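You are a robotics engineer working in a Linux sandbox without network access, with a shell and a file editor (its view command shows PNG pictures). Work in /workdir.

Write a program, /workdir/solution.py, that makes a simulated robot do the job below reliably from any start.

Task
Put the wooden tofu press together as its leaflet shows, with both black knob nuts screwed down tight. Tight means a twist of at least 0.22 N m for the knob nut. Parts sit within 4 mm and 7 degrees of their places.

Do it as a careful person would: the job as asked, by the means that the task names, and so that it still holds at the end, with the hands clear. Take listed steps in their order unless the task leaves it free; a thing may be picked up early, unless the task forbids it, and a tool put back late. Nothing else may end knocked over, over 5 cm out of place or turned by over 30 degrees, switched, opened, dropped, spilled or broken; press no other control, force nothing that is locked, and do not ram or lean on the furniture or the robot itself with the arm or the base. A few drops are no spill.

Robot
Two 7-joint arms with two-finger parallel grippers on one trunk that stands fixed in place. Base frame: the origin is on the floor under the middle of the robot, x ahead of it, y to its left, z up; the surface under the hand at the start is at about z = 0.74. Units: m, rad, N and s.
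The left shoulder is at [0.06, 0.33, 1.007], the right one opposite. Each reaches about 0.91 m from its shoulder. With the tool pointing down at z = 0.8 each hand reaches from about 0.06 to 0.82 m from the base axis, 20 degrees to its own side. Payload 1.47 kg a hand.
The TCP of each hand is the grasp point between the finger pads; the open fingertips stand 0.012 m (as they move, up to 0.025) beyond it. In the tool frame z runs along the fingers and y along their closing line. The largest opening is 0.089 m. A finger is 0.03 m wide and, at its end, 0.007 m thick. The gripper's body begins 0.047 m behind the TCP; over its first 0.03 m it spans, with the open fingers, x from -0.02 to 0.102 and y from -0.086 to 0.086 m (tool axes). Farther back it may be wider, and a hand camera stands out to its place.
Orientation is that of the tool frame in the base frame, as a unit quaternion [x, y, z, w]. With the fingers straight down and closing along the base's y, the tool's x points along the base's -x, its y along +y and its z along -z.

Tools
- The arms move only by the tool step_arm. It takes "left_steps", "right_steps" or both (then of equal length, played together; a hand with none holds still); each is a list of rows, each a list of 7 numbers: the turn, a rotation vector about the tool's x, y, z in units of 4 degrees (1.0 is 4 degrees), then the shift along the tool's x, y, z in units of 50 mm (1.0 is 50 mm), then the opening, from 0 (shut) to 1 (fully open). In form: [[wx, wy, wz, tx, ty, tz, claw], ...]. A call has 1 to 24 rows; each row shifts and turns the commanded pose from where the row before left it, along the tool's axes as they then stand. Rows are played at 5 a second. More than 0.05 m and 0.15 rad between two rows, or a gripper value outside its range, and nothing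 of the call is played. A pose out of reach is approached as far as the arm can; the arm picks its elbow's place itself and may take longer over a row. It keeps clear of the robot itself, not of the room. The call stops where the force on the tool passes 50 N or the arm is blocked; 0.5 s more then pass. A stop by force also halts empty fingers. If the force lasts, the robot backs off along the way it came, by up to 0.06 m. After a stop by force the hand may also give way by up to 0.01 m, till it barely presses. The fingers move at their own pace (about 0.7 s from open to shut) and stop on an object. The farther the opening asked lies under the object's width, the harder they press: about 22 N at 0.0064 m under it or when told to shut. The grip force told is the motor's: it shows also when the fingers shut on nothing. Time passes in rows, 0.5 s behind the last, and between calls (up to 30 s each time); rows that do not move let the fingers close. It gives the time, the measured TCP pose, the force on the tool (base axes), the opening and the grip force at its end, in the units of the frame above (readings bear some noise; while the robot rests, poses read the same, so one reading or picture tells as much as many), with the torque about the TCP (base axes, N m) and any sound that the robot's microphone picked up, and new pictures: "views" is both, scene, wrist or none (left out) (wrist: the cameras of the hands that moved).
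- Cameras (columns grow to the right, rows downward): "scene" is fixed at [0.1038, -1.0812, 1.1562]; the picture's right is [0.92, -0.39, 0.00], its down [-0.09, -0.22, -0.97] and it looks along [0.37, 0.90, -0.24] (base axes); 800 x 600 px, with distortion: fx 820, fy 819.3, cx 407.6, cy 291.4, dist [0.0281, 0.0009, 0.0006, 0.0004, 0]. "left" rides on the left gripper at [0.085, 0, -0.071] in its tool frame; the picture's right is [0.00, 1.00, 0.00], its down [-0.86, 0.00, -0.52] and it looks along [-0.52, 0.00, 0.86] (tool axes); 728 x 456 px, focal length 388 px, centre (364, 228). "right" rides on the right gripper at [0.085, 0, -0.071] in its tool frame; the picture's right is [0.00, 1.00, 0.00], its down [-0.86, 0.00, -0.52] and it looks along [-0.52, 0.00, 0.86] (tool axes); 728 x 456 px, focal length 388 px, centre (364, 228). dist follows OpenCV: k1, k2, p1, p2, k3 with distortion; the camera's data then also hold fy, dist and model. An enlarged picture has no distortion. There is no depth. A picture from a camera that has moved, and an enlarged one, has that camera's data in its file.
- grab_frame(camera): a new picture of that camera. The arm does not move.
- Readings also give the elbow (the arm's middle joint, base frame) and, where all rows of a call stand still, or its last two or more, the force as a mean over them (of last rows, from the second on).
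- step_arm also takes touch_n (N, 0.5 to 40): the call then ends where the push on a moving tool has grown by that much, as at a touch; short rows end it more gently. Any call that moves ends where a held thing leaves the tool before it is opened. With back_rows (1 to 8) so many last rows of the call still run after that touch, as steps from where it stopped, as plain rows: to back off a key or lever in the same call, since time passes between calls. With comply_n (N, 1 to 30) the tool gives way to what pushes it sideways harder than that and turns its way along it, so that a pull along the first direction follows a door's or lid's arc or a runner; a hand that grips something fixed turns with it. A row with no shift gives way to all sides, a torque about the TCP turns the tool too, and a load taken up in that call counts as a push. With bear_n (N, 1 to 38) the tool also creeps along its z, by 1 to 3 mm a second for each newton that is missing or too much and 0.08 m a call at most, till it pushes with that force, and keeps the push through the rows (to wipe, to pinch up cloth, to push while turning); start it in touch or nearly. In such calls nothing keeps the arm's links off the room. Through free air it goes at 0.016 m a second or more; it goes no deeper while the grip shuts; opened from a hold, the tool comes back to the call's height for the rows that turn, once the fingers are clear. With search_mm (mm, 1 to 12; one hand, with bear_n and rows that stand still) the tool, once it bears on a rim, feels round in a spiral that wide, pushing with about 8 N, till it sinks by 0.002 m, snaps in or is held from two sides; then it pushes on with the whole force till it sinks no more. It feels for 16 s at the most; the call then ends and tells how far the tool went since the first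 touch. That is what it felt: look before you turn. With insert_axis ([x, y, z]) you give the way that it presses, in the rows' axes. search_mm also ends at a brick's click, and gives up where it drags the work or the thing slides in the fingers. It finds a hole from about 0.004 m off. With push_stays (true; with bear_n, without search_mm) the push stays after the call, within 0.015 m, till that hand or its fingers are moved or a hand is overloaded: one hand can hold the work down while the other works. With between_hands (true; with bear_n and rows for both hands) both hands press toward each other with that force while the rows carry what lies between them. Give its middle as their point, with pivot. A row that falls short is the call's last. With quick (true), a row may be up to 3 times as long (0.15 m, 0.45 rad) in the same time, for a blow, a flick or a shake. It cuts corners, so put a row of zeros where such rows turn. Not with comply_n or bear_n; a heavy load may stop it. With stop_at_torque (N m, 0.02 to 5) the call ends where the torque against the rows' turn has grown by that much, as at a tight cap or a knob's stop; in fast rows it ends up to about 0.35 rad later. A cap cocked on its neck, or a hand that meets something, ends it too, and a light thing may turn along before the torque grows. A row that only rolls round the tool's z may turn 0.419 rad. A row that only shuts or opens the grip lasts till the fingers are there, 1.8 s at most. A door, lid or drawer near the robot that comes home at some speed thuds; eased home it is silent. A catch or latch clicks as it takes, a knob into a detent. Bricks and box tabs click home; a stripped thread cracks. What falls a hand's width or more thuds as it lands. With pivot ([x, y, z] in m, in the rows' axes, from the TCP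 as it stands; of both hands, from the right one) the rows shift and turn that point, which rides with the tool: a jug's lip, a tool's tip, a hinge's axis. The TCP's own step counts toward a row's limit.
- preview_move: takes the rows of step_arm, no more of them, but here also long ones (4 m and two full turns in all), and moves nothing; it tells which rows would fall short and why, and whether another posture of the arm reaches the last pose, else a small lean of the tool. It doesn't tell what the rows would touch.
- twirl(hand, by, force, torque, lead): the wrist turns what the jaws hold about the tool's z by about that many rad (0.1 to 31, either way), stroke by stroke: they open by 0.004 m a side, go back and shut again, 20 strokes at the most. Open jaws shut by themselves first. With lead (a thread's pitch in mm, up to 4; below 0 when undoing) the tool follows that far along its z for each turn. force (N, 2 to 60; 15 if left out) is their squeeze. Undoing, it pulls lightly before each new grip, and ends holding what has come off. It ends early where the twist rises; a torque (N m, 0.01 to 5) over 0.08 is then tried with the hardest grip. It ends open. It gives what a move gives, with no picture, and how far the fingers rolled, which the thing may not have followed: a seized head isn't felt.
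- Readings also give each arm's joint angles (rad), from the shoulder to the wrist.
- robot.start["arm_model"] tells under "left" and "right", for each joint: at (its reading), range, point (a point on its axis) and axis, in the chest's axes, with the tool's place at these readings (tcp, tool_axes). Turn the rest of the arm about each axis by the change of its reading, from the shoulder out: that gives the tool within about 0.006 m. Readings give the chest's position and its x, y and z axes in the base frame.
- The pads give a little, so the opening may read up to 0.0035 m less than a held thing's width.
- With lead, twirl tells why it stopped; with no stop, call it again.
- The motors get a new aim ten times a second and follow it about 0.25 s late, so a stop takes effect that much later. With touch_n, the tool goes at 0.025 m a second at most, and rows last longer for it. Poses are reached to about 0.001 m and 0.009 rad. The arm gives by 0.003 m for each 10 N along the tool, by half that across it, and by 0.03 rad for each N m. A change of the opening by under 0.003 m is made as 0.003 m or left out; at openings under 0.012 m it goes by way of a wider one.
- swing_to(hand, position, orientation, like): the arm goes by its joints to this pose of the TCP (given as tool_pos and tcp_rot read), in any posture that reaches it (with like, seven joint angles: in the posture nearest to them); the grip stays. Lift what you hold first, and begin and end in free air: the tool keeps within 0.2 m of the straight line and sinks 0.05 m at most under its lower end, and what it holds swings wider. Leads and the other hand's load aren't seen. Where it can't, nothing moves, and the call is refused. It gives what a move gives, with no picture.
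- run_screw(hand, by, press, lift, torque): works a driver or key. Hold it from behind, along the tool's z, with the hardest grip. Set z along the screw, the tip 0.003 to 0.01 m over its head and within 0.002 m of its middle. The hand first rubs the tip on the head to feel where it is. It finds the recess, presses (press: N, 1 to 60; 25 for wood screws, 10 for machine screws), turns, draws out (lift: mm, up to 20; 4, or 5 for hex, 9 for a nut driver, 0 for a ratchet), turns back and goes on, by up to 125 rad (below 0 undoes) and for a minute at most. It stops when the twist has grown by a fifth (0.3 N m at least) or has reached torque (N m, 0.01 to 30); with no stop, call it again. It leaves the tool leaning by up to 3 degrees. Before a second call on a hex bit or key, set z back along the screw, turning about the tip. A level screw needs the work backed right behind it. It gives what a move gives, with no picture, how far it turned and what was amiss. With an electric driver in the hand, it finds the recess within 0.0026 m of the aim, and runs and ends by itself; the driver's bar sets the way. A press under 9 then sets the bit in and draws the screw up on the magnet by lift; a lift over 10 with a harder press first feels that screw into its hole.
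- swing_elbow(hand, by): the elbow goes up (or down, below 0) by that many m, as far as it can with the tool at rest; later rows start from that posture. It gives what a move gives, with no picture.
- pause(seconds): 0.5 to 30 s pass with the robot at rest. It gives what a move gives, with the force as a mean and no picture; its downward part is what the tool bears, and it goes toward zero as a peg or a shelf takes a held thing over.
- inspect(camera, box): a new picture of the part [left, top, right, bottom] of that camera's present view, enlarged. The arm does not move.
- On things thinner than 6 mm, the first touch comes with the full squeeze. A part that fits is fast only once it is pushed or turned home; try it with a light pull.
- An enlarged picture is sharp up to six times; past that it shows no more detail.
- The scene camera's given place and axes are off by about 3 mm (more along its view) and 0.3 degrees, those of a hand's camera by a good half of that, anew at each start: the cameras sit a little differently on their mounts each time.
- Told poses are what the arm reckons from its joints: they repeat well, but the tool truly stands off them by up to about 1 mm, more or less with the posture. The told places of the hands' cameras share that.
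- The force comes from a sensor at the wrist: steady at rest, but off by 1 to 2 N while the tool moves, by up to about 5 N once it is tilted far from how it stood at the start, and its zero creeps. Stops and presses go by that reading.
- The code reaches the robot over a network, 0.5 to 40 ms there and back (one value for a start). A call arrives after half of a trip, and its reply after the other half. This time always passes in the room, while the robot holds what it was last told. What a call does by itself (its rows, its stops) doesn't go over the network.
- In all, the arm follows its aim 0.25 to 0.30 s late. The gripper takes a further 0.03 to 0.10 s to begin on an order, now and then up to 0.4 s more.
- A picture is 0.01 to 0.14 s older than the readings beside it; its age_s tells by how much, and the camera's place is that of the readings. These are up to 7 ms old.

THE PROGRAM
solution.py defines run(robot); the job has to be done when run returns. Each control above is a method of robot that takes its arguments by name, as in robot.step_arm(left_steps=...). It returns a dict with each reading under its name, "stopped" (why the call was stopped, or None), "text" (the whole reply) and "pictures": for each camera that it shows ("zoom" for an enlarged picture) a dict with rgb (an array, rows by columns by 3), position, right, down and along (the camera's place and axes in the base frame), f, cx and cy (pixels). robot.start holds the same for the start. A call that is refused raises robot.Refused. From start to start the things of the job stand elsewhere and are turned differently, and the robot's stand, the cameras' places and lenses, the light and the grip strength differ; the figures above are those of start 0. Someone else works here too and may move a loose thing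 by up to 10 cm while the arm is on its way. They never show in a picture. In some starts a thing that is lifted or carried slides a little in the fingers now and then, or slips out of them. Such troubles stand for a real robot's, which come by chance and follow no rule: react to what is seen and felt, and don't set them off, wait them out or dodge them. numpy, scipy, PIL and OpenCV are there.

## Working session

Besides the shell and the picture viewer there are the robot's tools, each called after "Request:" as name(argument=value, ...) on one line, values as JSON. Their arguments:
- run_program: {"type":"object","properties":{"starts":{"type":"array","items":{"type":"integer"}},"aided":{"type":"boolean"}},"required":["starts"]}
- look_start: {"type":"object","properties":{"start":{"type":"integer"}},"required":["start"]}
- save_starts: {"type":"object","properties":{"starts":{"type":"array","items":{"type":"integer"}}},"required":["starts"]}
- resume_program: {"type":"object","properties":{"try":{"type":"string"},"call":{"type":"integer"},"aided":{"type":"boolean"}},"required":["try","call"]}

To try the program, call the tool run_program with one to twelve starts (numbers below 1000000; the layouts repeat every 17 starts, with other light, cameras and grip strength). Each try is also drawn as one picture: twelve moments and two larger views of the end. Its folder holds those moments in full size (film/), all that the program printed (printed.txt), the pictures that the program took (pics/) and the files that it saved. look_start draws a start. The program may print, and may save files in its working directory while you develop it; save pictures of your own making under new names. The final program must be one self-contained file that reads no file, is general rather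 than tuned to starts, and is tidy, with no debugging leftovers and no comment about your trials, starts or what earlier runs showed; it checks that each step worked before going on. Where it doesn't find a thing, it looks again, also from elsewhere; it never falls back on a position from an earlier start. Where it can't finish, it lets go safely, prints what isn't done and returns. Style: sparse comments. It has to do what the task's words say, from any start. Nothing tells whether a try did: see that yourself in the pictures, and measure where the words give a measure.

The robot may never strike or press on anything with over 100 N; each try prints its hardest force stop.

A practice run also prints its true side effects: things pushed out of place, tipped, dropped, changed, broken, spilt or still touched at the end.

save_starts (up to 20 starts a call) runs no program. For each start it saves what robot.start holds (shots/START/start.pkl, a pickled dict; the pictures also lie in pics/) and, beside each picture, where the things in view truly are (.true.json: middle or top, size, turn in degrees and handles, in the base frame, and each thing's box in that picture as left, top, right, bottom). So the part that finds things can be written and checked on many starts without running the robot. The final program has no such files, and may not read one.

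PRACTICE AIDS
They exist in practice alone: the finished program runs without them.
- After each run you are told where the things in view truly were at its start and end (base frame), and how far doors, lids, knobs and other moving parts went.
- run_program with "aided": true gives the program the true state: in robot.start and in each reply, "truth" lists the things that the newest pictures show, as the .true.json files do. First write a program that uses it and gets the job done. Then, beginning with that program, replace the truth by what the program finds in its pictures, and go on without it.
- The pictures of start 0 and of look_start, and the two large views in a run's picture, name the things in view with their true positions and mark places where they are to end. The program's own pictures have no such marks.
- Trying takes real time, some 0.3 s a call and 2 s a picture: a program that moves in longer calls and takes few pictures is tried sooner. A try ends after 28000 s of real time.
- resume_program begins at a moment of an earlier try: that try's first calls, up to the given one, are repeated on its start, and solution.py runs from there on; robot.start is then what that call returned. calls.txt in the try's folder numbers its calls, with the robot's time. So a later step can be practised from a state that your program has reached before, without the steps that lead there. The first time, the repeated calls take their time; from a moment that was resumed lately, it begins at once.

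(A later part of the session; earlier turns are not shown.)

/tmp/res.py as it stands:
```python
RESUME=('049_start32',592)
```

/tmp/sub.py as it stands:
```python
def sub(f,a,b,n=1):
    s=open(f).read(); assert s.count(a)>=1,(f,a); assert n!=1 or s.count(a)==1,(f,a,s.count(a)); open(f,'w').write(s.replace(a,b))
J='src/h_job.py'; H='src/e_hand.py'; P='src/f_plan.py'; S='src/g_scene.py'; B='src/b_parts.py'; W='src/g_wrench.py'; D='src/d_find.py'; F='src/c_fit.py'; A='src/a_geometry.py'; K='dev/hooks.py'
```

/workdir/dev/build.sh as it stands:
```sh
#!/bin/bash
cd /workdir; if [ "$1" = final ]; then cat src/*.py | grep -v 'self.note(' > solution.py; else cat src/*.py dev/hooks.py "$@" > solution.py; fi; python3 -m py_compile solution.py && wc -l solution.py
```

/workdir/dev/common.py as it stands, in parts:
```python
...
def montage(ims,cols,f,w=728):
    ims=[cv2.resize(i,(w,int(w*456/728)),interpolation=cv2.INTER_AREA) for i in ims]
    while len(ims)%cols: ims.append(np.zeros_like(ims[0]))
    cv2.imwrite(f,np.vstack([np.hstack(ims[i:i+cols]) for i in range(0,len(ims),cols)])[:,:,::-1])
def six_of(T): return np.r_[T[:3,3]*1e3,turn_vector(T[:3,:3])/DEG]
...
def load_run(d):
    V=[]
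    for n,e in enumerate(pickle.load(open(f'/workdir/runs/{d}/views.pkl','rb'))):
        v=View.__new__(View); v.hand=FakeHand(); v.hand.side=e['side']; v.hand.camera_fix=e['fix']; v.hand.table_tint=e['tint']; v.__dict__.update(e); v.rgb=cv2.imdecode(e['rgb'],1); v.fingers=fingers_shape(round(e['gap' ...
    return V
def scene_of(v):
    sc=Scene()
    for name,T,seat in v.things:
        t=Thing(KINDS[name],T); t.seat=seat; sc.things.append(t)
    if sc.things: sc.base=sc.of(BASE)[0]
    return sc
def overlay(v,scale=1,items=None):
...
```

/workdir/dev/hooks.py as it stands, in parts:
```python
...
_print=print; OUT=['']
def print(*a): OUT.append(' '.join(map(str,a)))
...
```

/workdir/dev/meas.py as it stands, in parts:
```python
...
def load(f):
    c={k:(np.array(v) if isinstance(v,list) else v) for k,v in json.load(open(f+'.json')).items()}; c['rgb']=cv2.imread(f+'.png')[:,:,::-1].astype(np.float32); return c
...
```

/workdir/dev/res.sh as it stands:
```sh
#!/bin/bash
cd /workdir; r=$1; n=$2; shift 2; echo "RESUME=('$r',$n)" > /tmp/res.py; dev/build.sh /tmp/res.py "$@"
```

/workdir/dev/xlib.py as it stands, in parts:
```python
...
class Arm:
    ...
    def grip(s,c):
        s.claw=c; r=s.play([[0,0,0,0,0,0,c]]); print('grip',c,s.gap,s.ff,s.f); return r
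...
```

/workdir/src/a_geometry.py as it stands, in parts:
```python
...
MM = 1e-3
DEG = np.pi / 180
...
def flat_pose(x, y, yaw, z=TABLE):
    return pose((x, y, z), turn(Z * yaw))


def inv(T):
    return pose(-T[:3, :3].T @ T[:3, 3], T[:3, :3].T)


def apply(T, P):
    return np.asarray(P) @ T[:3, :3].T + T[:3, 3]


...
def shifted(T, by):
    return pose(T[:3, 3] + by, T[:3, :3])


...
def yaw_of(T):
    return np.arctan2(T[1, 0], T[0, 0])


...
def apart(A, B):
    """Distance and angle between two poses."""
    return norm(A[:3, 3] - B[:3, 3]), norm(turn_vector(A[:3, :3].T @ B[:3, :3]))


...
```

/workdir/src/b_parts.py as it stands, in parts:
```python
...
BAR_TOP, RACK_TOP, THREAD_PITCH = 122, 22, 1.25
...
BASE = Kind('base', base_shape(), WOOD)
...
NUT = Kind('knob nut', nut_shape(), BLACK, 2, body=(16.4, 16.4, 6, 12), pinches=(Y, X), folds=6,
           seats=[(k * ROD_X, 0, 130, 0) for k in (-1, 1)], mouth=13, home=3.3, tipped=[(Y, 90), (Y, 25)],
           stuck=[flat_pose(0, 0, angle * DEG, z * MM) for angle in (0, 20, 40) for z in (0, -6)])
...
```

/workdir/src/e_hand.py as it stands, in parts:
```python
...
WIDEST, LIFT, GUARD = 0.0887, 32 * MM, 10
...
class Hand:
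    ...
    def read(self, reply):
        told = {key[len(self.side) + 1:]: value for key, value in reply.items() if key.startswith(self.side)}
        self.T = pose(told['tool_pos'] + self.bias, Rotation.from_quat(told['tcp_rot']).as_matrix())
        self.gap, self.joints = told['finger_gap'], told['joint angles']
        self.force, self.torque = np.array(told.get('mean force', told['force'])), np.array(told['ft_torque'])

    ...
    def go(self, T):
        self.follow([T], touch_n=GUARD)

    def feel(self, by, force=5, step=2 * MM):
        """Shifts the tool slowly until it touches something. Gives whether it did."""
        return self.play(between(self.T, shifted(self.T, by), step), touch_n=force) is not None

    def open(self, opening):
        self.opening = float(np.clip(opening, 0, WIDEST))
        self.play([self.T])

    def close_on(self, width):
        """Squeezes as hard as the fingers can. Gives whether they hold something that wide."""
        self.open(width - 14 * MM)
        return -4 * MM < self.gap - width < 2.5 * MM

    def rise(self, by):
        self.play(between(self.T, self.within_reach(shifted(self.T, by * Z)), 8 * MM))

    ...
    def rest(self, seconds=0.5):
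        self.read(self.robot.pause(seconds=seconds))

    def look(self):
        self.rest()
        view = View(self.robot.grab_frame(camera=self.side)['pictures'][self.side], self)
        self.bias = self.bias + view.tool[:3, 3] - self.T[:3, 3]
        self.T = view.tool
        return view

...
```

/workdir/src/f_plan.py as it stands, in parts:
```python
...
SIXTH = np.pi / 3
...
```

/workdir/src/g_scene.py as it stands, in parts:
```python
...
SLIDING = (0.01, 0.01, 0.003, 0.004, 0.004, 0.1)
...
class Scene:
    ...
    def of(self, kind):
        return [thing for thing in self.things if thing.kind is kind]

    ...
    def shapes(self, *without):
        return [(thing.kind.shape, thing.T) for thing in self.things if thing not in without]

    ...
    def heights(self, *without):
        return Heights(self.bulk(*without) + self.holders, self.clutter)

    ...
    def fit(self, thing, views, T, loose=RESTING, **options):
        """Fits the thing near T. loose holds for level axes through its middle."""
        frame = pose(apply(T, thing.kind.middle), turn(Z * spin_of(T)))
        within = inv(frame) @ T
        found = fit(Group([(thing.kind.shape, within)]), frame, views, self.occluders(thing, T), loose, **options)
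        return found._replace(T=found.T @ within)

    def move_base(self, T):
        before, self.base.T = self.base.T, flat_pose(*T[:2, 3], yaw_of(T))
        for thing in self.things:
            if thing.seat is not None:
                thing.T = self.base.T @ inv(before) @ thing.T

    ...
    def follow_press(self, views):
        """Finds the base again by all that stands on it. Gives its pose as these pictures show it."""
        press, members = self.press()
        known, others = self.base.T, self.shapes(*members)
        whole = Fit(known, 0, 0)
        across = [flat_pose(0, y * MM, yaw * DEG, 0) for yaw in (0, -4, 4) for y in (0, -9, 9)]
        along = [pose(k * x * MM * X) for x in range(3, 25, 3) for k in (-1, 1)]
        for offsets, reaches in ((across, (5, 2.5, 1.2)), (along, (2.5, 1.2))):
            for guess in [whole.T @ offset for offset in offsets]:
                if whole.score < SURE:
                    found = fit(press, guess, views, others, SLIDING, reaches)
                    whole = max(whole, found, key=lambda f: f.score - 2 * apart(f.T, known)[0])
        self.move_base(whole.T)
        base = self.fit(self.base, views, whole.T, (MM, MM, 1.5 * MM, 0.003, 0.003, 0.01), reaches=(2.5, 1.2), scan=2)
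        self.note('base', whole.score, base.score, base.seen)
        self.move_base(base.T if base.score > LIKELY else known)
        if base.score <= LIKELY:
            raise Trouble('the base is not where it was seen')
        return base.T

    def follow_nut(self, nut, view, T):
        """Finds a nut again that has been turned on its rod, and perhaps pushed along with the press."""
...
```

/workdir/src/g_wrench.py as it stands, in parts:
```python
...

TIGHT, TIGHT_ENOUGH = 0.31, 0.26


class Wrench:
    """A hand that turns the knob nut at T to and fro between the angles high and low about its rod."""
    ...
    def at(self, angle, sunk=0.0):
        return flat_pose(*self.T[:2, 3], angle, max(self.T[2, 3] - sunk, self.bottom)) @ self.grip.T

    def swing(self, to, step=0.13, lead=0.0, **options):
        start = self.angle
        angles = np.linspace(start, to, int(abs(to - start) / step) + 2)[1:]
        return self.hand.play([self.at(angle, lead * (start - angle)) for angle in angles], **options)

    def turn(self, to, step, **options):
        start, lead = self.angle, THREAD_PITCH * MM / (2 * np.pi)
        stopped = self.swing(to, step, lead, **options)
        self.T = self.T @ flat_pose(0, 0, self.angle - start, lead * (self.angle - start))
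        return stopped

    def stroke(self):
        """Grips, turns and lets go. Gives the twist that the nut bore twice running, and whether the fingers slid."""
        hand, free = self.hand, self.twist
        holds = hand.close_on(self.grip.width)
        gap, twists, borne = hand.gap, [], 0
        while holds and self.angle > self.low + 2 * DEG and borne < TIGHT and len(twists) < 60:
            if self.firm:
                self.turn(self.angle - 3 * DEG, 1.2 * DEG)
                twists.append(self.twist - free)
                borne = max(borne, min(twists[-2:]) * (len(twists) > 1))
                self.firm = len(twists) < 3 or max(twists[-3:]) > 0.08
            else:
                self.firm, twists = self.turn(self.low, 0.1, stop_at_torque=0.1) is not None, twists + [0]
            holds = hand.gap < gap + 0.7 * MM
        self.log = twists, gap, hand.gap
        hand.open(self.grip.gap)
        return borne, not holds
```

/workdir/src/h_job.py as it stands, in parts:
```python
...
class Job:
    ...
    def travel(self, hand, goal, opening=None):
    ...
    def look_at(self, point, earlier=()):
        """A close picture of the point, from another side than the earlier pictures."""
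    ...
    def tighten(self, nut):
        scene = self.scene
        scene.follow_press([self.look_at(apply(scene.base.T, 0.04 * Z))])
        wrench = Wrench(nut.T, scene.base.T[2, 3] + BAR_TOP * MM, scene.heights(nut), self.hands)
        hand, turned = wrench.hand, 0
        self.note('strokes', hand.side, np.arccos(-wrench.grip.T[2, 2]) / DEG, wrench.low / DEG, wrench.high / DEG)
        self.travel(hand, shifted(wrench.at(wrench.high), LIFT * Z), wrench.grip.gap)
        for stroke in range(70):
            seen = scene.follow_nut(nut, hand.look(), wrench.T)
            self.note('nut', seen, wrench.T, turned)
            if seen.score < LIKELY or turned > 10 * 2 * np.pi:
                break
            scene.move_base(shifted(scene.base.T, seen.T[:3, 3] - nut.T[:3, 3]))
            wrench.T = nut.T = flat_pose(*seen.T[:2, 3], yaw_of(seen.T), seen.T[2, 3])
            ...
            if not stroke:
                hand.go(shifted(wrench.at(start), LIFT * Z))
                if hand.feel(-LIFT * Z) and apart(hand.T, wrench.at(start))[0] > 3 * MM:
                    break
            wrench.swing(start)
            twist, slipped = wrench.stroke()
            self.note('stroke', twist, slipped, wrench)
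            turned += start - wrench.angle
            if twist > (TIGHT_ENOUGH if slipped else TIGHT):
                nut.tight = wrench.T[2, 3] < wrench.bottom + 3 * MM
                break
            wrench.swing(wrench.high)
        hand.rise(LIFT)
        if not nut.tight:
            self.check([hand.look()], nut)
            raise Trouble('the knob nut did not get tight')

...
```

```bash
cd /workdir && cat > /tmp/t.py <<'EOF'
exec(open('/workdir/dev/common.py').read())
np.set_printoptions(precision=3)
D=pickle.load(open(sys.argv[1],'rb'))
for tag in dict.fromkeys(d[0] for d in D):
    R=[d for d in D if d[0]==tag]; F,M,Q=(np.array([d[k] for d in R]) for k in (3,4,5)); T,N=R[0][1],R[0][2]
    tw=Q[:,2]+np.cross(T[:3,3]-N[:3,3],M)[:,2]
    print(tag,'ang',round(yaw_of(T)/DEG,1),'tw',tw.mean().round(3),'sd',tw.std().round(3),'F',M.mean(0).round(1),'sdF',F.std(0).round(2),'sdM',M.std(0).round(2),'Q',Q.mean(0).round(2),'sdQ',Q.std(0).round(3),'ac',np.corrcoef(tw[1:],tw[:-1])[0,1].round(2))
    if tag=='air': print(np.corrcoef(np.c_[F,Q].T)[3:].round(2)); print(T[:3,:3], T[:3,3]-N[:3,3])
EOF
python3 /tmp/t.py runs/051_start32/noise.pkl
```

```text
air ang 116.0 tw 0.001 sd 0.003 F [-0.3  0.4  0.4] sdF [0.06 0.06 0.09] sdM [0.02 0.02 0.05] Q [-0.05 -0.03  0.  ] sdQ [0.008 0.009 0.003] ac -0.08
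[[-0.09 -0.77 -0.21  1.    0.09 -0.22]
 [ 0.8  -0.06 -0.51  0.09  1.   -0.3 ]
 [-0.11  0.32  0.31 -0.22 -0.3   1.  ]]
[[-0.438  0.899 -0.003]
 [ 0.899  0.438 -0.001]
 [ 0.001 -0.003 -1.   ]] [-0.     0.     0.061]
air2 ang 116.0 tw -0.0 sd 0.0 F [-0.4  0.4  0.4] sdF [0.04 0.06 0.1 ] sdM [0.02 0.02 0.02] Q [-0.05 -0.03  0.  ] sdQ [0.011 0.009 0.   ] ac 0.85
open ang 106.5 tw -0.0 sd 0.002 F [-0.5  0.   0.4] sdF [0.07 0.07 0.08] sdM [0.03 0.04 0.05] Q [ 0.01 -0.05 -0.  ] sdQ [0.009 0.01  0.002] ac -0.04
shut ang 106.6 tw 0.085 sd 0.03 F [-0.9  0.5  1.3] sdF [1.32 0.29 0.6 ] sdM [0.38 0.13 0.17] Q [ 0.02 -0.    0.09] sdQ [0.077 0.165 0.03 ] ac -0.15
t0 ang 104.0 tw 0.118 sd 0.043 F [-2.6  2.7  3.3] sdF [1.33 0.37 0.94] sdM [0.37 0.41 0.13] Q [ 0.04 -0.02  0.12] sdQ [0.074 0.143 0.043] ac 0.06
t1 ang 100.7 tw 0.14 sd 0.057 F [-0.4 -0.3  3.6] sdF [1.56 0.51 1.08] sdM [0.19 0.39 0.25] Q [ 0.05 -0.08  0.14] sdQ [0.073 0.178 0.057] ac 0.58
t2 ang 98.0 tw 0.15 sd 0.038 F [-0.4 -0.1  3.6] sdF [1.34 0.34 1.14] sdM [0.1  0.18 0.14] Q [ 0.01 -0.06  0.15] sdQ [0.095 0.201 0.038] ac -0.04
t3 ang 95.1 tw 0.177 sd 0.068 F [0.9 1.7 3.5] sdF [0.92 0.21 0.79] sdM [0.4  0.1  0.05] Q [ 0.11 -0.05  0.18] sdQ [0.08  0.134 0.068] ac 0.19
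t4 ang 92.3 tw 0.17 sd 0.056 F [3.1 1.3 3.6] sdF [0.33 0.1  0.49] sdM [0.3  0.07 0.11] Q [0.01 0.07 0.17] sdQ [0.042 0.084 0.056] ac 0.7
t5 ang 88.9 tw 0.126 sd 0.042 F [-1.6  2.6  1.1] sdF [1.07 0.22 0.5 ] sdM [0.44 0.35 0.21] Q [ 0.04 -0.    0.13] sdQ [0.072 0.113 0.041] ac 0.27
open2 ang 88.2 tw -0.013 sd 0.004 F [-0.1 -0.5  1. ] sdF [0.07 0.06 0.09] sdM [0.03 0.03 0.06] Q [ 0.08  0.02 -0.01] sdQ [0.01  0.01  0.004] ac -0.04
```

```bash
cd /workdir && cat > /tmp/e.py <<'EOF'
ATTEMPTS=1; TIGHT=0.07; TIGHT_ENOUGH=0.07
def assemble(self):
    scene=self.scene; nut=[n for n in scene.of(NUT) if not n.tight][0]
    keep=[]; W0=Wrench.__init__
    def init(w,*a): W0(w,*a); keep.append(w)
    Wrench.__init__=init; rise=Hand.rise; Hand.rise=lambda *a:None
    self.tighten(nut); w=keep[0]; hand=w.hand; s=hand.side; Hand.rise=rise
    w.swing(w.high)
    def ang():
        v=hand.look(); seen=scene.follow_nut(nut,v,w.T); 
        return seen,f'{(yaw_of(seen.T)/DEG)%60:.1f}/{seen.score:.2f}'
    for k in range(7):
        seen,a=ang(); w.T = nut.T = flat_pose(*seen.T[:2, 3], yaw_of(seen.T), seen.T[2, 3]); _print('free angle',a)
        start = w.high + 0.1 - (w.high + 0.1 - yaw_of(w.T)) % (SIXTH / 2)
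        w.swing(start); hand.rest(1); free=w.twist; hand.close_on(w.grip.width); a0=w.angle
        for j in range(3):
            w.turn(w.angle-3.5*DEG,1.2*DEG); t=[w.twist-free]
            for _ in range(7): hand.rest(); t.append(w.twist-free)
            _print(f'  {(a0-w.angle)/DEG:.1f}',' '.join(f'{x*100:.0f}' for x in t),f'mean {np.mean(t):.2f} g{hand.gap*1e3:.1f} F{hand.F}',hand.force.round(0))
        hand.open(w.grip.gap); w.swing(w.high)
    _print('free angle',ang()[1])
    hand.rise(LIFT)
Job.assemble=assemble
EOF
dev/res.sh 049_start32 592 /tmp/e.py
```

```text
2267 solution.py
```

Request:
resume_program(try="049_start32", call=592)

```text
start 32: the program ran to its end; ended at 1586 s after 337 calls; force stops 0; side effects: none; picture: runs/052_start32/film.png
truly, at the start (base frame, m): tofu press base middle [0.666, 0.112, 0.811], turned -81.0 degrees; ribbed drain board middle [0.479, 0.377, 0.749], turned 89.0 degrees; grooved side board middle [0.659, 0.368, 0.779], turned -98.0 degrees; end board middle [0.605, 0.325, 0.774], turned -98.0 degrees; grooved side board middle [0.706, 0.361, 0.779], turned -98.0 degrees; end board middle [0.618, 0.424, 0.774], turned -98.0 degrees; pressing lid middle [0.545, -0.145, 0.767], turned -24.0 degrees; round pressing block middle [0.775, -0.152, 0.753], turned 12.0 degrees; stop sleeve middle [0.662, -0.102, 0.79], turned 103.0 degrees; stop sleeve middle [0.677, -0.165, 0.79], turned 103.0 degrees; cross bar middle [0.467, 0.161, 0.749], turned -90.0 degrees; knob nut middle [0.477, -0.25, 0.749], turned 145.0 degrees; knob nut middle [0.539, 0.005, 0.749], turned -74.0 degrees; baked mooncake middle [0.527, -0.345, 0.761], turned -100.0 degrees; cooling board middle [0.572, -0.345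, 0.745], turned -90.0 degrees; green tea mooncake middle [0.617, -0.345, 0.761], turned -75.0 degrees
truly, at the end (base frame, m): tofu press base middle [0.654, 0.118, 0.811], turned -83.0 degrees; grooved side board middle [0.618, 0.113, 0.785], turned 97.0 degrees; end board middle [0.662, 0.053, 0.79], turned 7.0 degrees; grooved side board middle [0.69, 0.122, 0.785], turned -83.0 degrees; end board middle [0.646, 0.182, 0.79], turned -173.0 degrees; pressing lid middle [0.655, 0.118, 0.804], turned 97.0 degrees; round pressing block middle [0.654, 0.118, 0.831], turned 20.0 degrees; stop sleeve middle [0.642, 0.223, 0.804], turned 50.0 degrees; stop sleeve middle [0.667, 0.014, 0.804], turned 126.0 degrees; cross bar middle [0.655, 0.119, 0.854], turned -83.0 degrees; knob nut middle [0.667, 0.014, 0.872], turned 176.0 degrees; knob nut middle [0.642, 0.223, 0.872], turned -121.0 degrees; red gift box left front ear middle [0.451, -0.507, 0.741], turned to -0.0 degrees (shut 90.0, open 0.0); silver divider middle [0.567, 0.635, 0.784], turned -90.0 degrees; red gift box front wall middle [0.451, -0.62, 0.741], turned to 0.0 degrees (shut 90.0, open 0.0); silver divider middle [0.602, 0.635, 0.784], turned -90.0 degrees
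truly, parts that move: red gift box left front ear turns from 90 (shut) to 0 (open) degrees: -0 at the start, -0 to -0 on the way, -0 at the end; red gift box front wall turns from 90 (shut) to 0 (open) degrees: 0 at the start, 0 to 0 on the way, 0 at the end
free angle 50.5/0.89
  3.8 14 -2 -2 0 -1 -2 -1 -2 mean 0.01 g32.8 F27.2 [ 1. -3.  1.]
  7.2 14 6 6 8 5 3 -2 3 mean 0.05 g32.8 F28.1 [-3. -3.  3.]
  10.5 21 14 9 9 11 6 3 5 mean 0.10 g32.8 F28.2 [-4. -3.  3.]
free angle 40.1/0.86
  3.3 20 -1 4 -2 3 3 6 1 mean 0.04 g32.8 F28.1 [-1. -0.  4.]
  6.9 14 18 13 8 9 7 7 10 mean 0.11 g32.8 F28.0 [-2. -3.  4.]
  10.3 34 18 14 15 10 7 10 8 mean 0.14 g32.8 F28.4 [-3. -2.  4.]
free angle 30.6/0.85
  3.2 44 18 8 10 15 14 11 8 mean 0.16 g32.8 F27.6 [-1. -0.  4.]
  6.6 47 19 18 13 18 6 14 12 mean 0.18 g32.8 F27.7 [-0. -0.  4.]
  10.3 53 31 16 19 8 21 20 21 mean 0.24 g32.8 F28.2 [-4. -0.  1.]
free angle 22.5/0.86
  3.3 40 26 21 15 10 8 7 9 mean 0.17 g32.8 F27.9 [-2.  1.  1.]
  6.8 52 37 33 19 17 19 18 17 mean 0.26 g33.1 F27.8 [-5.  1.  1.]
  10.4 44 29 24 18 20 20 19 17 mean 0.24 g33.1 F27.9 [-5.  0.  2.]
free angle 16.6/0.84
  3.3 51 36 26 22 18 20 20 24 mean 0.27 g33.1 F28.3 [-3. -1.  1.]
  6.5 43 30 31 26 18 20 19 17 mean 0.26 g33.1 F28.2 [-4. -2.  1.]
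  10.2 38 34 25 18 17 19 14 16 mean 0.23 g33.5 F28.0 [-3. -3.  1.]
free angle 14.6/0.85
  2.9 13 22 17 18 17 21 19 19 mean 0.18 g33.1 F28.3 [-3. -2.  1.]
  6.4 44 36 28 27 23 20 21 22 mean 0.28 g33.1 F28.2 [-4. -2.  2.]
  9.9 39 26 26 21 19 19 19 18 mean 0.23 g33.5 F27.5 [-4. -2.  2.]
free angle 12.9/0.84
  2.8 48 37 29 22 25 24 13 18 mean 0.27 g33.1 F28.2 [-4. -1.  3.]
  6.3 42 32 24 18 19 23 14 15 mean 0.23 g33.1 F28.5 [-2. -3.  3.]
  10.1 39 29 22 20 14 19 19 18 mean 0.22 g33.5 F28.1 [-3. -2.  2.]
free angle 11.0/0.84
The press is together and both knob nuts are tight.
```

```bash
cd /workdir && cat > /tmp/e.py <<'EOF'
ATTEMPTS=1
def assemble(self):
    scene=self.scene; nut=[n for n in scene.of(NUT) if n.tight][0]
    scene.follow_press([self.look_at(apply(scene.base.T, 0.04 * Z))])
    w = Wrench(nut.T, scene.base.T[2, 3] + BAR_TOP * MM, scene.heights(nut), self.hands); hand=w.hand; s=hand.side
    self.travel(hand, shifted(w.at(w.high), LIFT * Z), w.grip.gap)
    for k,tq in enumerate((0.15,0.22,0.3,0.4,0.6,1.0,1.0,0)):
        v=hand.look(); seen = scene.follow_nut(nut, v, w.T)
        w.T = nut.T = flat_pose(*seen.T[:2, 3], yaw_of(seen.T), seen.T[2, 3])
        _print('angle',round((yaw_of(seen.T)/DEG)%60,1),round(seen.score,2),(seen.T[:2,3]*1e3).round(1))
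        if not tq: break
        start = w.high + 0.1 - (w.high + 0.1 - yaw_of(w.T)) % (SIXTH / 2)-SIXTH
        if not k:
            hand.go(shifted(w.at(start), LIFT * Z)); hand.feel(-LIFT * Z)
        w.swing(start)
        r=hand.robot.twirl(hand=s,by=1.0,force=25,torque=tq,lead=1.25); hand.read(r)
        _print(tq,[l for l in r['text'].splitlines() if not l.startswith(('left_','right_','chest'))],r['stopped'])
        hand.open(w.grip.gap); w.swing(w.high)
    hand.rise(LIFT)
Job.assemble=assemble
EOF
dev/res.sh 049_start32 592 /tmp/e.py
```

```text
2264 solution.py
```

Request:
resume_program(try="049_start32", call=592)

```text
start 32: the program ran to its end; ended at 1286 s after 70 calls; force stops 0; side effects: none; picture: runs/053_start32/film.png
truly, at the start (base frame, m): tofu press base middle [0.666, 0.112, 0.811], turned -81.0 degrees; ribbed drain board middle [0.479, 0.377, 0.749], turned 89.0 degrees; grooved side board middle [0.659, 0.368, 0.779], turned -98.0 degrees; end board middle [0.605, 0.325, 0.774], turned -98.0 degrees; grooved side board middle [0.706, 0.361, 0.779], turned -98.0 degrees; end board middle [0.618, 0.424, 0.774], turned -98.0 degrees; pressing lid middle [0.545, -0.145, 0.767], turned -24.0 degrees; round pressing block middle [0.775, -0.152, 0.753], turned 12.0 degrees; stop sleeve middle [0.662, -0.102, 0.79], turned 103.0 degrees; stop sleeve middle [0.677, -0.165, 0.79], turned 103.0 degrees; cross bar middle [0.467, 0.161, 0.749], turned -90.0 degrees; knob nut middle [0.477, -0.25, 0.749], turned 145.0 degrees; knob nut middle [0.539, 0.005, 0.749], turned -74.0 degrees; baked mooncake middle [0.527, -0.345, 0.761], turned -100.0 degrees; cooling board middle [0.572, -0.345, 0.745], turned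 -90.0 degrees; green tea mooncake middle [0.617, -0.345, 0.761], turned -75.0 degrees
truly, at the end (base frame, m): tofu press base middle [0.658, 0.124, 0.811], turned -78.0 degrees; grooved side board middle [0.623, 0.116, 0.785], turned 102.0 degrees; end board middle [0.672, 0.06, 0.79], turned 12.0 degrees; grooved side board middle [0.694, 0.131, 0.785], turned -78.0 degrees; end board middle [0.645, 0.186, 0.79], turned -168.0 degrees; pressing lid middle [0.659, 0.124, 0.804], turned 102.0 degrees; round pressing block middle [0.659, 0.123, 0.831], turned 25.0 degrees; stop sleeve middle [0.637, 0.227, 0.804], turned 55.0 degrees; stop sleeve middle [0.68, 0.022, 0.804], turned 131.0 degrees; cross bar middle [0.659, 0.125, 0.854], turned -78.0 degrees; knob nut middle [0.68, 0.021, 0.879], turned -138.0 degrees; knob nut middle [0.637, 0.227, 0.872], turned -129.0 degrees; red gift box left front ear middle [0.451, -0.507, 0.741], turned to -0.0 degrees (shut 90.0, open 0.0); silver divider middle [0.567, 0.635, 0.784], turned -90.0 degrees; red gift box front wall middle [0.451, -0.62, 0.741], turned to 0.0 degrees (shut 90.0, open 0.0); silver divider middle [0.602, 0.635, 0.784], turned -90.0 degrees
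truly, parts that move: red gift box left front ear turns from 90 (shut) to 0 (open) degrees: -0 at the start, -0 to -0 on the way, -0 at the end; red gift box front wall turns from 90 (shut) to 0 (open) degrees: 0 at the start, 0 to 0 on the way, 0 at the end
angle 16.7 0.82 [639.4 225.8]
0.15 ['time_s: 1156.6', 'fingers rolled: 0.017', 'strokes: 2', 'stopped: the twist at the wrist rose to the torque asked for'] the twist at the wrist rose to the torque asked for
angle 13.0 0.79 [638.3 226.2]
0.22 ['time_s: 1175.8', 'fingers rolled: 0.0', 'strokes: 2', 'stopped: the twist at the wrist rose to the torque asked for'] the twist at the wrist rose to the torque asked for
angle 10.7 0.81 [637.5 226.8]
0.3 ['time_s: 1194.6', 'fingers rolled: 0.017', 'strokes: 2', 'stopped: the twist at the wrist rose to the torque asked for'] the twist at the wrist rose to the torque asked for
angle 9.2 0.84 [637. 227.]
0.4 ['time_s: 1217.9', 'fingers rolled: 0.977', 'strokes: 2'] None
angle 7.0 0.82 [636.4 227.4]
0.6 ['time_s: 1234.4', 'fingers rolled: 0.995', 'strokes: 1'] None
angle 6.7 0.83 [636.  227.6]
1.0 ['time_s: 1251.0', 'fingers rolled: 0.995', 'strokes: 1'] None
angle 6.5 0.83 [635.6 228.3]
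1.0 ['time_s: 1267.5', 'fingers rolled: 0.995', 'strokes: 1'] None
angle 6.6 0.84 [635.2 228.1]
Not done: 1 knob nut to tighten
```

```bash
cd /workdir && cat > /tmp/e.py <<'EOF'
ATTEMPTS=1
def assemble(self):
    scene=self.scene; nut=[n for n in scene.of(NUT) if n.tight][0]
    scene.follow_press([self.look_at(apply(scene.base.T, 0.04 * Z))])
    w = Wrench(nut.T, scene.base.T[2, 3] + BAR_TOP * MM, scene.heights(nut), self.hands); hand=w.hand; s=hand.side
    self.travel(hand, shifted(w.at(w.high), LIFT * Z), w.grip.gap)
    for k,ph in enumerate((0,30,0,30,45,15,0,30,None)):
        v=hand.look(); seen = scene.follow_nut(nut, v, w.T)
        w.T = nut.T = flat_pose(*seen.T[:2, 3], yaw_of(seen.T), seen.T[2, 3])
        _print('angle',round((yaw_of(seen.T)/DEG)%60,1),round(seen.score,2),(seen.T[:2,3]*1e3).round(1))
        if ph is None: break
        start = w.high + 0.1 - (w.high + 0.1 - yaw_of(w.T)-ph*DEG) % SIXTH
        if not k:
            hand.go(shifted(w.at(start), LIFT * Z)); hand.feel(-LIFT * Z)
        w.swing(start); free=w.twist; hand.close_on(w.grip.width); L=[(w.twist-free,hand.gap,hand.F)]
        for j in range(16):
            w.turn(w.angle-3*DEG,1.2*DEG); L.append((w.twist-free,hand.gap,hand.F))
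            for l in hand.text.splitlines():
                if 'sound' in l: _print(l)
        _print(' ph',ph,round((start-w.angle)/DEG),' '.join(f'{t*100:.0f}' for t,g,f in L)); _print('   gap',' '.join(f'{g*1e4-300:.0f}' for t,g,f in L),'F',max(f for t,g,f in L))
        hand.open(w.grip.gap); w.swing(w.high)
    hand.rise(LIFT)
Job.assemble=assemble
EOF
dev/res.sh 049_start32 592 /tmp/e.py
```

```text
2267 solution.py
```

Request:
resume_program(try="049_start32", call=592)

```text
start 32: the program ran to its end; ended at 1139 s after 20 calls; force stops 0; side effects: none; picture: runs/054_start32/film.png
truly, at the start (base frame, m): tofu press base middle [0.666, 0.112, 0.811], turned -81.0 degrees; ribbed drain board middle [0.479, 0.377, 0.749], turned 89.0 degrees; grooved side board middle [0.659, 0.368, 0.779], turned -98.0 degrees; end board middle [0.605, 0.325, 0.774], turned -98.0 degrees; grooved side board middle [0.706, 0.361, 0.779], turned -98.0 degrees; end board middle [0.618, 0.424, 0.774], turned -98.0 degrees; pressing lid middle [0.545, -0.145, 0.767], turned -24.0 degrees; round pressing block middle [0.775, -0.152, 0.753], turned 12.0 degrees; stop sleeve middle [0.662, -0.102, 0.79], turned 103.0 degrees; stop sleeve middle [0.677, -0.165, 0.79], turned 103.0 degrees; cross bar middle [0.467, 0.161, 0.749], turned -90.0 degrees; knob nut middle [0.477, -0.25, 0.749], turned 145.0 degrees; knob nut middle [0.539, 0.005, 0.749], turned -74.0 degrees; baked mooncake middle [0.527, -0.345, 0.761], turned -100.0 degrees; cooling board middle [0.572, -0.345, 0.745], turned -90.0 degrees; green tea mooncake middle [0.617, -0.345, 0.761], turned -75.0 degrees
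truly, at the end (base frame, m): tofu press base middle [0.66, 0.121, 0.811], turned -79.0 degrees; grooved side board middle [0.624, 0.114, 0.785], turned 101.0 degrees; end board middle [0.672, 0.057, 0.79], turned 11.0 degrees; grooved side board middle [0.695, 0.127, 0.785], turned -79.0 degrees; end board middle [0.647, 0.184, 0.79], turned -169.0 degrees; pressing lid middle [0.661, 0.121, 0.804], turned 101.0 degrees; round pressing block middle [0.661, 0.12, 0.831], turned 24.0 degrees; stop sleeve middle [0.641, 0.224, 0.804], turned 54.0 degrees; stop sleeve middle [0.68, 0.018, 0.804], turned 130.0 degrees; cross bar middle [0.66, 0.122, 0.854], turned -79.0 degrees; knob nut middle [0.679, 0.018, 0.879], turned -139.0 degrees; knob nut middle [0.64, 0.224, 0.872], turned -117.0 degrees; red gift box left front ear middle [0.451, -0.507, 0.741], turned to -0.0 degrees (shut 90.0, open 0.0); red gift box front wall middle [0.451, -0.62, 0.741], turned to 0.0 degrees (shut 90.0, open 0.0); silver divider middle [0.567, 0.635, 0.784], turned -90.0 degrees; silver divider middle [0.602, 0.635, 0.784], turned -90.0 degrees
truly, parts that move: red gift box left front ear turns from 90 (shut) to 0 (open) degrees: -0 at the start, -0 to -0 on the way, -0 at the end; red gift box front wall turns from 90 (shut) to 0 (open) degrees: 0 at the start, 0 to 0 on the way, 0 at the end; red gift box left outer wall turns from 90 (shut) to 0 (open) degrees: -0 at the start, -0 to -0 on the way, -0 at the end
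Trouble: the base is not where it was seen
Not done: 1 knob nut to tighten
```

```bash
cd /workdir && python3 - <<'EOF'
s=open('/tmp/e.py').read().replace("    scene.follow_press([self","    with suppress(Trouble): scene.follow_press([self"); open('/tmp/e.py','w').write(s)
EOF
dev/res.sh 049_start32 592 /tmp/e.py
```

```text
2267 solution.py
```

Request:
resume_program(try="049_start32", call=592)

```text
start 32: the program ran to its end; ended at 1358 s after 204 calls; force stops 0; side effects: none; picture: runs/055_start32/film.png
truly, at the start (base frame, m): tofu press base middle [0.666, 0.112, 0.811], turned -81.0 degrees; ribbed drain board middle [0.479, 0.377, 0.749], turned 89.0 degrees; grooved side board middle [0.659, 0.368, 0.779], turned -98.0 degrees; end board middle [0.605, 0.325, 0.774], turned -98.0 degrees; grooved side board middle [0.706, 0.361, 0.779], turned -98.0 degrees; end board middle [0.618, 0.424, 0.774], turned -98.0 degrees; pressing lid middle [0.545, -0.145, 0.767], turned -24.0 degrees; round pressing block middle [0.775, -0.152, 0.753], turned 12.0 degrees; stop sleeve middle [0.662, -0.102, 0.79], turned 103.0 degrees; stop sleeve middle [0.677, -0.165, 0.79], turned 103.0 degrees; cross bar middle [0.467, 0.161, 0.749], turned -90.0 degrees; knob nut middle [0.477, -0.25, 0.749], turned 145.0 degrees; knob nut middle [0.539, 0.005, 0.749], turned -74.0 degrees; baked mooncake middle [0.527, -0.345, 0.761], turned -100.0 degrees; cooling board middle [0.572, -0.345, 0.745], turned -90.0 degrees; green tea mooncake middle [0.617, -0.345, 0.761], turned -75.0 degrees
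truly, at the end (base frame, m): tofu press base middle [0.65, 0.126, 0.811], turned -78.0 degrees; grooved side board middle [0.615, 0.118, 0.785], turned 102.0 degrees; end board middle [0.665, 0.062, 0.79], turned 12.0 degrees; grooved side board middle [0.686, 0.133, 0.785], turned -78.0 degrees; end board middle [0.636, 0.188, 0.79], turned -168.0 degrees; pressing lid middle [0.651, 0.126, 0.804], turned 102.0 degrees; round pressing block middle [0.651, 0.125, 0.831], turned 25.0 degrees; stop sleeve middle [0.629, 0.229, 0.804], turned 55.0 degrees; stop sleeve middle [0.672, 0.024, 0.804], turned 131.0 degrees; cross bar middle [0.65, 0.127, 0.854], turned -78.0 degrees; knob nut middle [0.672, 0.024, 0.879], turned -138.0 degrees; knob nut middle [0.628, 0.229, 0.872], turned -141.0 degrees; red gift box left front ear middle [0.451, -0.507, 0.741], turned to -0.0 degrees (shut 90.0, open 0.0); red gift box front wall middle [0.451, -0.62, 0.741], turned to 0.0 degrees (shut 90.0, open 0.0); silver divider middle [0.567, 0.635, 0.784], turned -90.0 degrees; silver divider middle [0.602, 0.635, 0.784], turned -90.0 degrees
truly, parts that move: red gift box left front ear turns from 90 (shut) to 0 (open) degrees: -0 at the start, -0 to -0 on the way, -0 at the end; red gift box front wall turns from 90 (shut) to 0 (open) degrees: 0 at the start, 0 to 0 on the way, 0 at the end
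angle 17.1 0.82 [639.2 225.9]
 ph 0 47 3 38 46 45 42 36 30 31 26 21 19 8 30 49 60 42 40
   gap 28 28 31 31 31 35 35 38 38 38 35 31 31 28 31 31 35 F 28.3
angle 7.6 0.82 [636.4 226.3]
 ph 30 48 1 42 50 37 36 33 22 22 15 4 12 36 51 36 37 34 20
   gap 28 28 31 35 35 38 38 38 35 31 31 28 31 35 35 38 38 F 28.2
angle 4.5 0.83 [634.8 226.5]
 ph 0 47 -3 46 38 21 27 26 24 20 15 7 27 50 65 39 37 38 27
   gap 28 31 31 35 38 38 38 38 35 31 28 28 31 35 35 35 38 F 28.4
angle 1.0 0.8 [633.6 228. ]
 ph 30 48 -4 51 45 38 35 30 23 20 15 2 24 46 47 39 37 31 27
   gap 28 31 31 35 38 38 38 35 35 31 28 28 31 35 35 38 38 F 28.4
angle 59.0 0.8 [632.3 228.8]
 ph 45 47 0 24 14 14 13 30 50 33 37 32 29 22 23 14 4 34 46
   gap 38 38 35 35 31 28 31 31 35 38 38 38 35 35 31 28 28 F 28.4
angle 58.1 0.84 [631.2 228.8]
 ph 15 47 1 20 17 5 2 33 49 41 27 33 28 22 20 12 -1 28 44
   gap 38 38 35 35 31 28 31 31 35 38 38 38 35 35 31 28 28 F 28.5
angle 57.1 0.79 [630.  230.1]
 ph 0 48 14 50 47 44 36 35 27 20 15 17 32 48 62 40 33 30 22
   gap 28 31 31 35 35 38 38 35 35 31 28 28 31 35 35 38 38 F 28.5
angle 55.4 0.82 [628.6 230.4]
 ph 30 48 -1 49 42 34 35 30 25 20 13 -1 28 53 49 37 36 28 23
   gap 28 31 31 35 38 38 38 35 35 31 28 28 31 35 38 38 38 F 28.4
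angle 54.4 0.8 [626.8 230.5]
Not done: 1 knob nut to tighten
```

```bash
cd /workdir && for r in runs/0[234]*; do f=$(grep -o 'gap 0.03[23][0-9]* F[0-9.]*' $r/log.txt 2>/dev/null| head -1); [ -n "$f" ] && echo $(basename $r) $f $(grep -c slip\  $r/log.txt); done | awk '{print $1,$4,$5}' | tr '\n' ';'; echo; grep -h 'nut v.*slip' runs/04*/log.txt | cut -c1-150 | head -20; grep -h strokes runs/04[789]*/log.txt | awk '{print $3}' | sort | uniq -c
```

```text
025_start0 F21.3 0;025_start1 F27.2 0;025_start8 F27.8 0;033_start4 F23.4 0;043_start15 F23.2 0;043_start16 F27.7 0;043_start19 F27.9 0;043_start22 F28.0 0;044_start16 F28.0 0;047_start23 F27.0 0;047_start24 F27.8 0;047_start27 F20.8 0;047_start28 F21.1 0;047_start30 F23.2 0;047_start31 F28.4 0;048_start20 F27.9 0;048_start21 F27.9 0;048_start26 F28.1 0;048_start29 F27.0 0;048_start40 F27.7 0;048_start47 F27.9 0;049_start17 F25.6 0;049_start18 F28.0 0;049_start25 F28.1 0;049_start32 F27.9 0;049_start33 F27.2 0;049_start36 F27.5 0;049_start39 F26.9 0;049_start45 F27.6 0;
     35 0.0
      5 15.0
```

```bash
cd /workdir && for r in 047_start27 047_start28 047_start30 043_start15 025_start0; do echo $r; grep -o 'F[0-9][0-9.]*' runs/$r/log.txt | tr '\n' ' '; echo; grep -B2 -E '^(@|The)' runs/$r/log.txt | grep 'nut v' | cut -c1-190;  grep '^@' runs/$r/log.txt | tail -2; done
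```

```text
047_start27
F20.6 F21.1 F20.7 F21.0 F21.1 F20.8 F20.5 F20.6 F20.7 F20.6 F21.4 F20.8 F20.7 
   nut v90 0.85 [ 0.8  0.9  0.1 -0.1] z123.6 t5.3 | 0.00  0 g32.8
   nut v91 0.84 [-0.2 -0.2 -0.1 -0. ] z122.6 t6.0 | 0.32  0 11 11 13 17 21 27 26 34 32 g32.8
   nut v128 0.84 [ 0.2 -0.2  0.1 -0.3] z123.3 t5.8 | 0.00  0 7 g32.8
   nut v129 0.82 [-0.2  0.   0.1  0.2] z123.2 t6.0 | 0.33  12 12 11 17 25 25 33 40 g32.8
@612 b 0.9 0.95 211
@720 b 0.75 0.8 228
047_start28
F20.9 F20.9 F20.8 F20.3 F20.8 F21.1 F20.4 F20.6 F21.5 F20.4 F21.1 F20.8 
   nut v73 0.89 [-1.3 -1.1  0.   0. ] z123.9 t5.3 | 0.00  0 g32.8
   nut v74 0.88 [-0.   0.3 -0.2  0.1] z122.8 t6.0 | 0.32  0 14 19 15 25 31 35 27 33 32 g32.8
   nut v84 0.72 [-1.6 -0.4  0.   0.3] z124.0 t5.3 | 0.00  0 g32.8
   nut v85 0.75 [ 0.5  1.1 -0.1  0.2] z123.1 t6.0 | 0.32  0 10 11 12 15 21 26 25 36 32 g32.8
@485 b 0.82 0.8 167
@595 b 0.81 0.83 181
047_start30
F23.0 F23.5 F22.5 F22.6 F22.9 F22.8 F22.6 F23.1 F22.4 F23.0 F23.3 F23.4 F23.2 F23.3 
   nut v124 0.82 [0.2 0.3 0.1 0.2] z123.7 t5.3 | 0.00  0 g32.8
   nut v125 0.79 [ 1.  -0.1 -0.2 -0.2] z122.7 t6.0 | 0.38  0 16 16 22 23 30 22 38 41 g32.8
   nut v143 0.83 [ 0.4 -0.7  0.1 -0.4] z123.3 t5.3 | 0.00  0 g32.8
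   nut v144 0.84 [-0.2  0.1 -0.   0.4] z122.5 t6.0 | 0.36  0 9 15 13 16 18 19 36 39 g32.8
@976 b 0.61 0.67 152
@1028 b 0.79 0.75 192
043_start15
F23.8 F24.0 F24.0 F24.2 F23.7 F23.7 F24.2 F24.2 F23.9 F24.4 F23.2 F23.7 
   nut v71 0.89 [ 0.1  0.6  0.1 -0.4] z123.9 t5.3 | 0.00  0 g32.7
   nut v72 0.89 [-0.1 -0.9 -0.1  0.1] z122.9 t6.0 | 0.31  0 9 12 14 17 17 28 31 38 g32.7
   nut v83 0.86 [-0.3 -1.3  0.1 -0.3] z123.3 t6.0 | 0.37  0 10 11 19 19 26 28 37 43 g32.7 b 0.83 0.71 375
@452 b 0.82 0.88 164
@567 b 0.83 0.95 184
025_start0
F21.3 F21.7 F21.8 F22.4 F21.9 F22.2 F21.8 F21.8 F22.1 F21.7 F21.8 F21.3 F22.2 
   nut v80 0.89 [1.  0.4 0.1 0. ] z123.5 t5.3 | 0.00  0 g32.8
   nut v81 0.89 [-1.1 -0.9 -0.1  0.3] z122.6 t6.0 | 0.35  0 16 22 25 27 31 35 36 g32.8
@626
@665
```

```bash
cd /workdir && cat > /tmp/t.py <<'EOF'
exec(open('/workdir/dev/common.py').read())
V=load_run('049_start32'); v=V[75]; sc=scene_of(v); sc.note=print
press,members=sc.press(); known=sc.base.T; others=sc.shapes(*members)
print(six_of(known), six_of(scene_of(V[64]).base.T))
for yaw in (0,-4,4):
    for y in (0,-9,9):
        f=fit(press,known@flat_pose(0,y*MM,yaw*DEG,0),[v],others,SLIDING); print(yaw,y,round(f.score,2),f.seen,six_of(inv(known)@f.T))
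T=flat_pose(.660,.121,101*DEG); T=min((T@t for t in BASE.twins),key=lambda T:apart(T,known)[1])
f=fit(press,T,[v],others,SLIDING); print('true',round(f.score,2),f.seen,six_of(inv(known)@f.T))
f=fit(press,T,[v],[],SLIDING); print('true no nuts',round(f.score,2),f.seen,six_of(inv(known)@f.T))
sc.move_base(f.T); montage([overlay(v,2,sc.shapes())],1,'dev/m.png',1456)
EOF
python3 /tmp/t.py
```

```text
[655.84 122.32 740.     0.     0.    98.79] [666.12 111.87 740.     0.     0.    98.73]
0 0 0.45 1241 [-1.52 -2.17 -1.07  0.34 -0.27  0.59]
0 -9 0.57 1241 [-1.19 -6.83 -1.1  -0.16 -0.17  1.29]
0 9 0.4 1155 [-1.59  7.51 -1.04 -0.15 -0.17  0.61]
-4 0 0.41 1239 [-1.51  0.13  0.78  0.09 -0.24 -2.47]
-4 -9 0.39 1261 [-1.78 -9.74 -0.63  0.02  0.16 -2.28]
-4 9 0.37 1172 [-1.17  7.75 -1.12 -0.13  0.16 -4.3 ]
4 0 0.5 1228 [-1.24 -1.86 -0.15  0.37 -0.27  3.93]
4 -9 0.61 1242 [-0.77 -6.32 -0.74 -0.25 -0.42  3.32]
4 9 0.39 1144 [-1.52  8.05 -0.09 -0.01 -0.16  4.19]
true 0.76 1242 [-1.18 -4.34 -0.34  0.16 -0.23  2.29]
true no nuts 0.74 1331 [-1.17 -4.35 -0.27  0.13 -0.25  2.32]
```

View /workdir/dev/m.png

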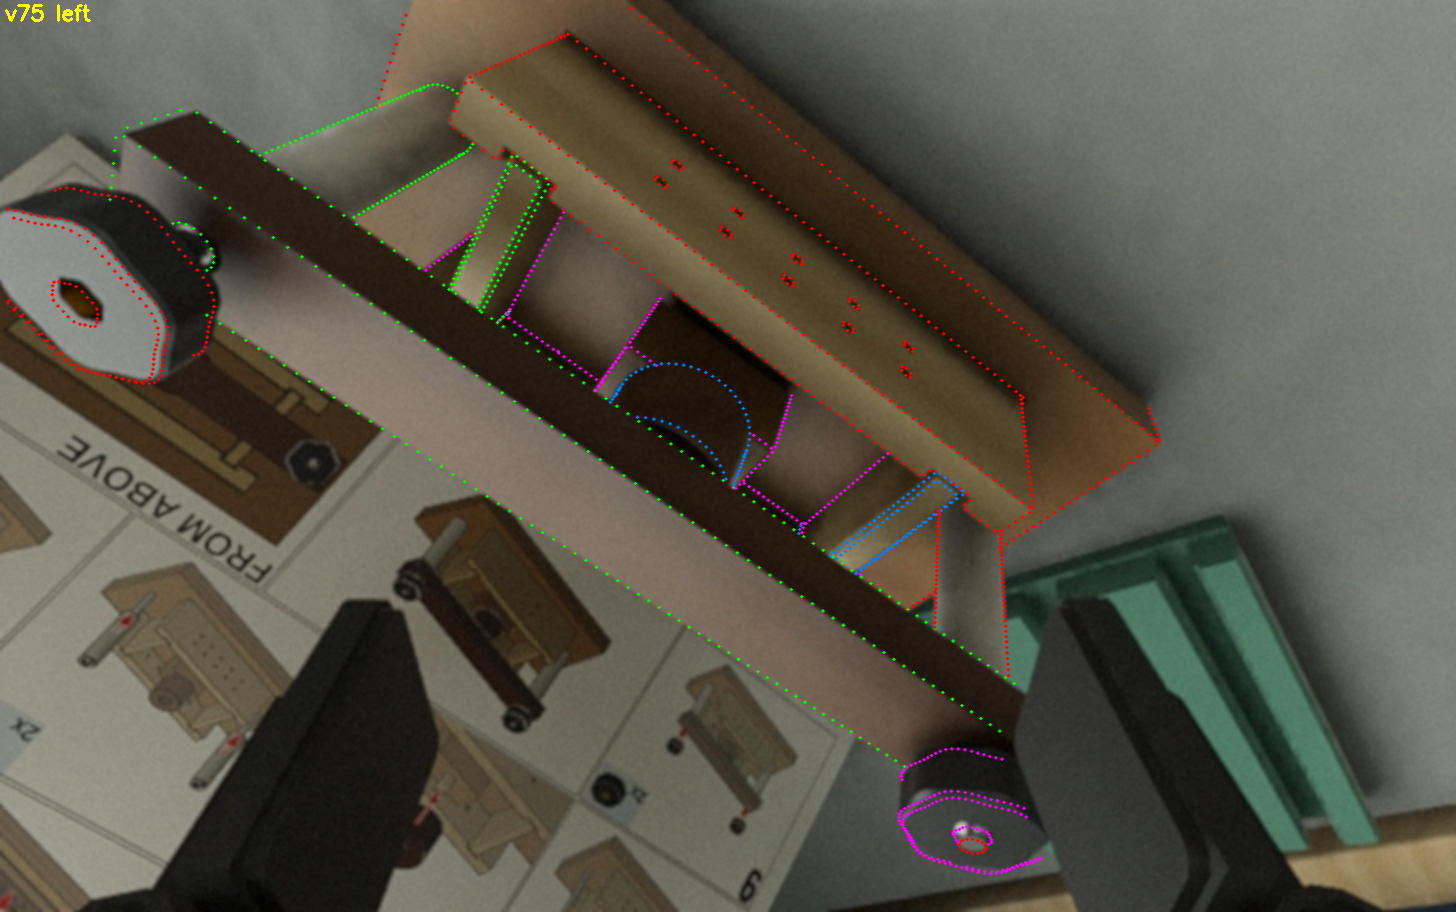

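```bash
cd /workdir && python3 - <<'EOF'
exec(open('/tmp/sub.py').read())
sub(S,"""        across = [flat_pose(0, y * MM, yaw * DEG, 0) for yaw in (0, -4, 4) for y in (0, -9, 9)]
""","""        steps = sorted(itertools.product(range(-3, 4), repeat=2), key=norm)
        across = [flat_pose(0, 4 * y * MM, 1.5 * yaw * DEG, 0) for y, yaw in steps]
""")
sub(W,"TIGHT, TIGHT_ENOUGH = 0.31, 0.26\n","TIGHT, UTMOST = 0.27, 0.45  # the twist that a nut has to bear, and the most that it is given\n")
sub(W,"borne < TIGHT and","borne < UTMOST and")
sub(W,"""            holds = hand.gap < gap + 0.7 * MM
""","""            holds, gap = hand.gap < gap + 0.6 * MM, min(gap, hand.gap)
""")
sub(J,"hand, turned = wrench.hand, 0\n","hand, turned, hardest = wrench.hand, 0, []\n")
sub(J,"""            if twist > (TIGHT_ENOUGH if slipped else TIGHT):
                nut.tight = wrench.T[2, 3] < wrench.bottom + 3 * MM
                break
""","""            if twist > (TIGHT / 2 if slipped else UTMOST):
                hardest.append(twist)
            if sum(twist > TIGHT for twist in hardest) > 1 or len(hardest) > 4:
                nut.tight = max(hardest) > TIGHT and wrench.T[2, 3] < wrench.bottom + 3 * MM
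                break
""")
EOF
cat > /tmp/t.py <<'EOF'
exec(open('/workdir/dev/common.py').read())
for run,n in (('049_start32',75),('049_start45',84),('047_start27',92)):
    V=load_run(run); v=V[n]; sc=scene_of(v); sc.note=print; known=sc.base.T; t=time.time()
    print(six_of(inv(known)@sc.follow_press([v])),time.time()-t)
EOF
python3 /tmp/t.py; echo 'ATTEMPTS=2' > /tmp/e.py; dev/res.sh 047_start27 612 /tmp/e.py
```

```text
base 0.7552362394431409 0.7624027502604042 192
[-0.92 -3.91 -0.63  0.04 -0.21  2.16] 0.278231143951416
base 0.8199948300293536 0.6653348983279377 182
[-1.3  -0.94 -0.11 -0.2   0.07  0.09] 0.16413331031799316
base 0.7410749131020897 0.8957927675414598 231
[-5.04  4.31 -0.39  0.04 -0.13 -3.02] 0.38707780838012695
2248 solution.py
```

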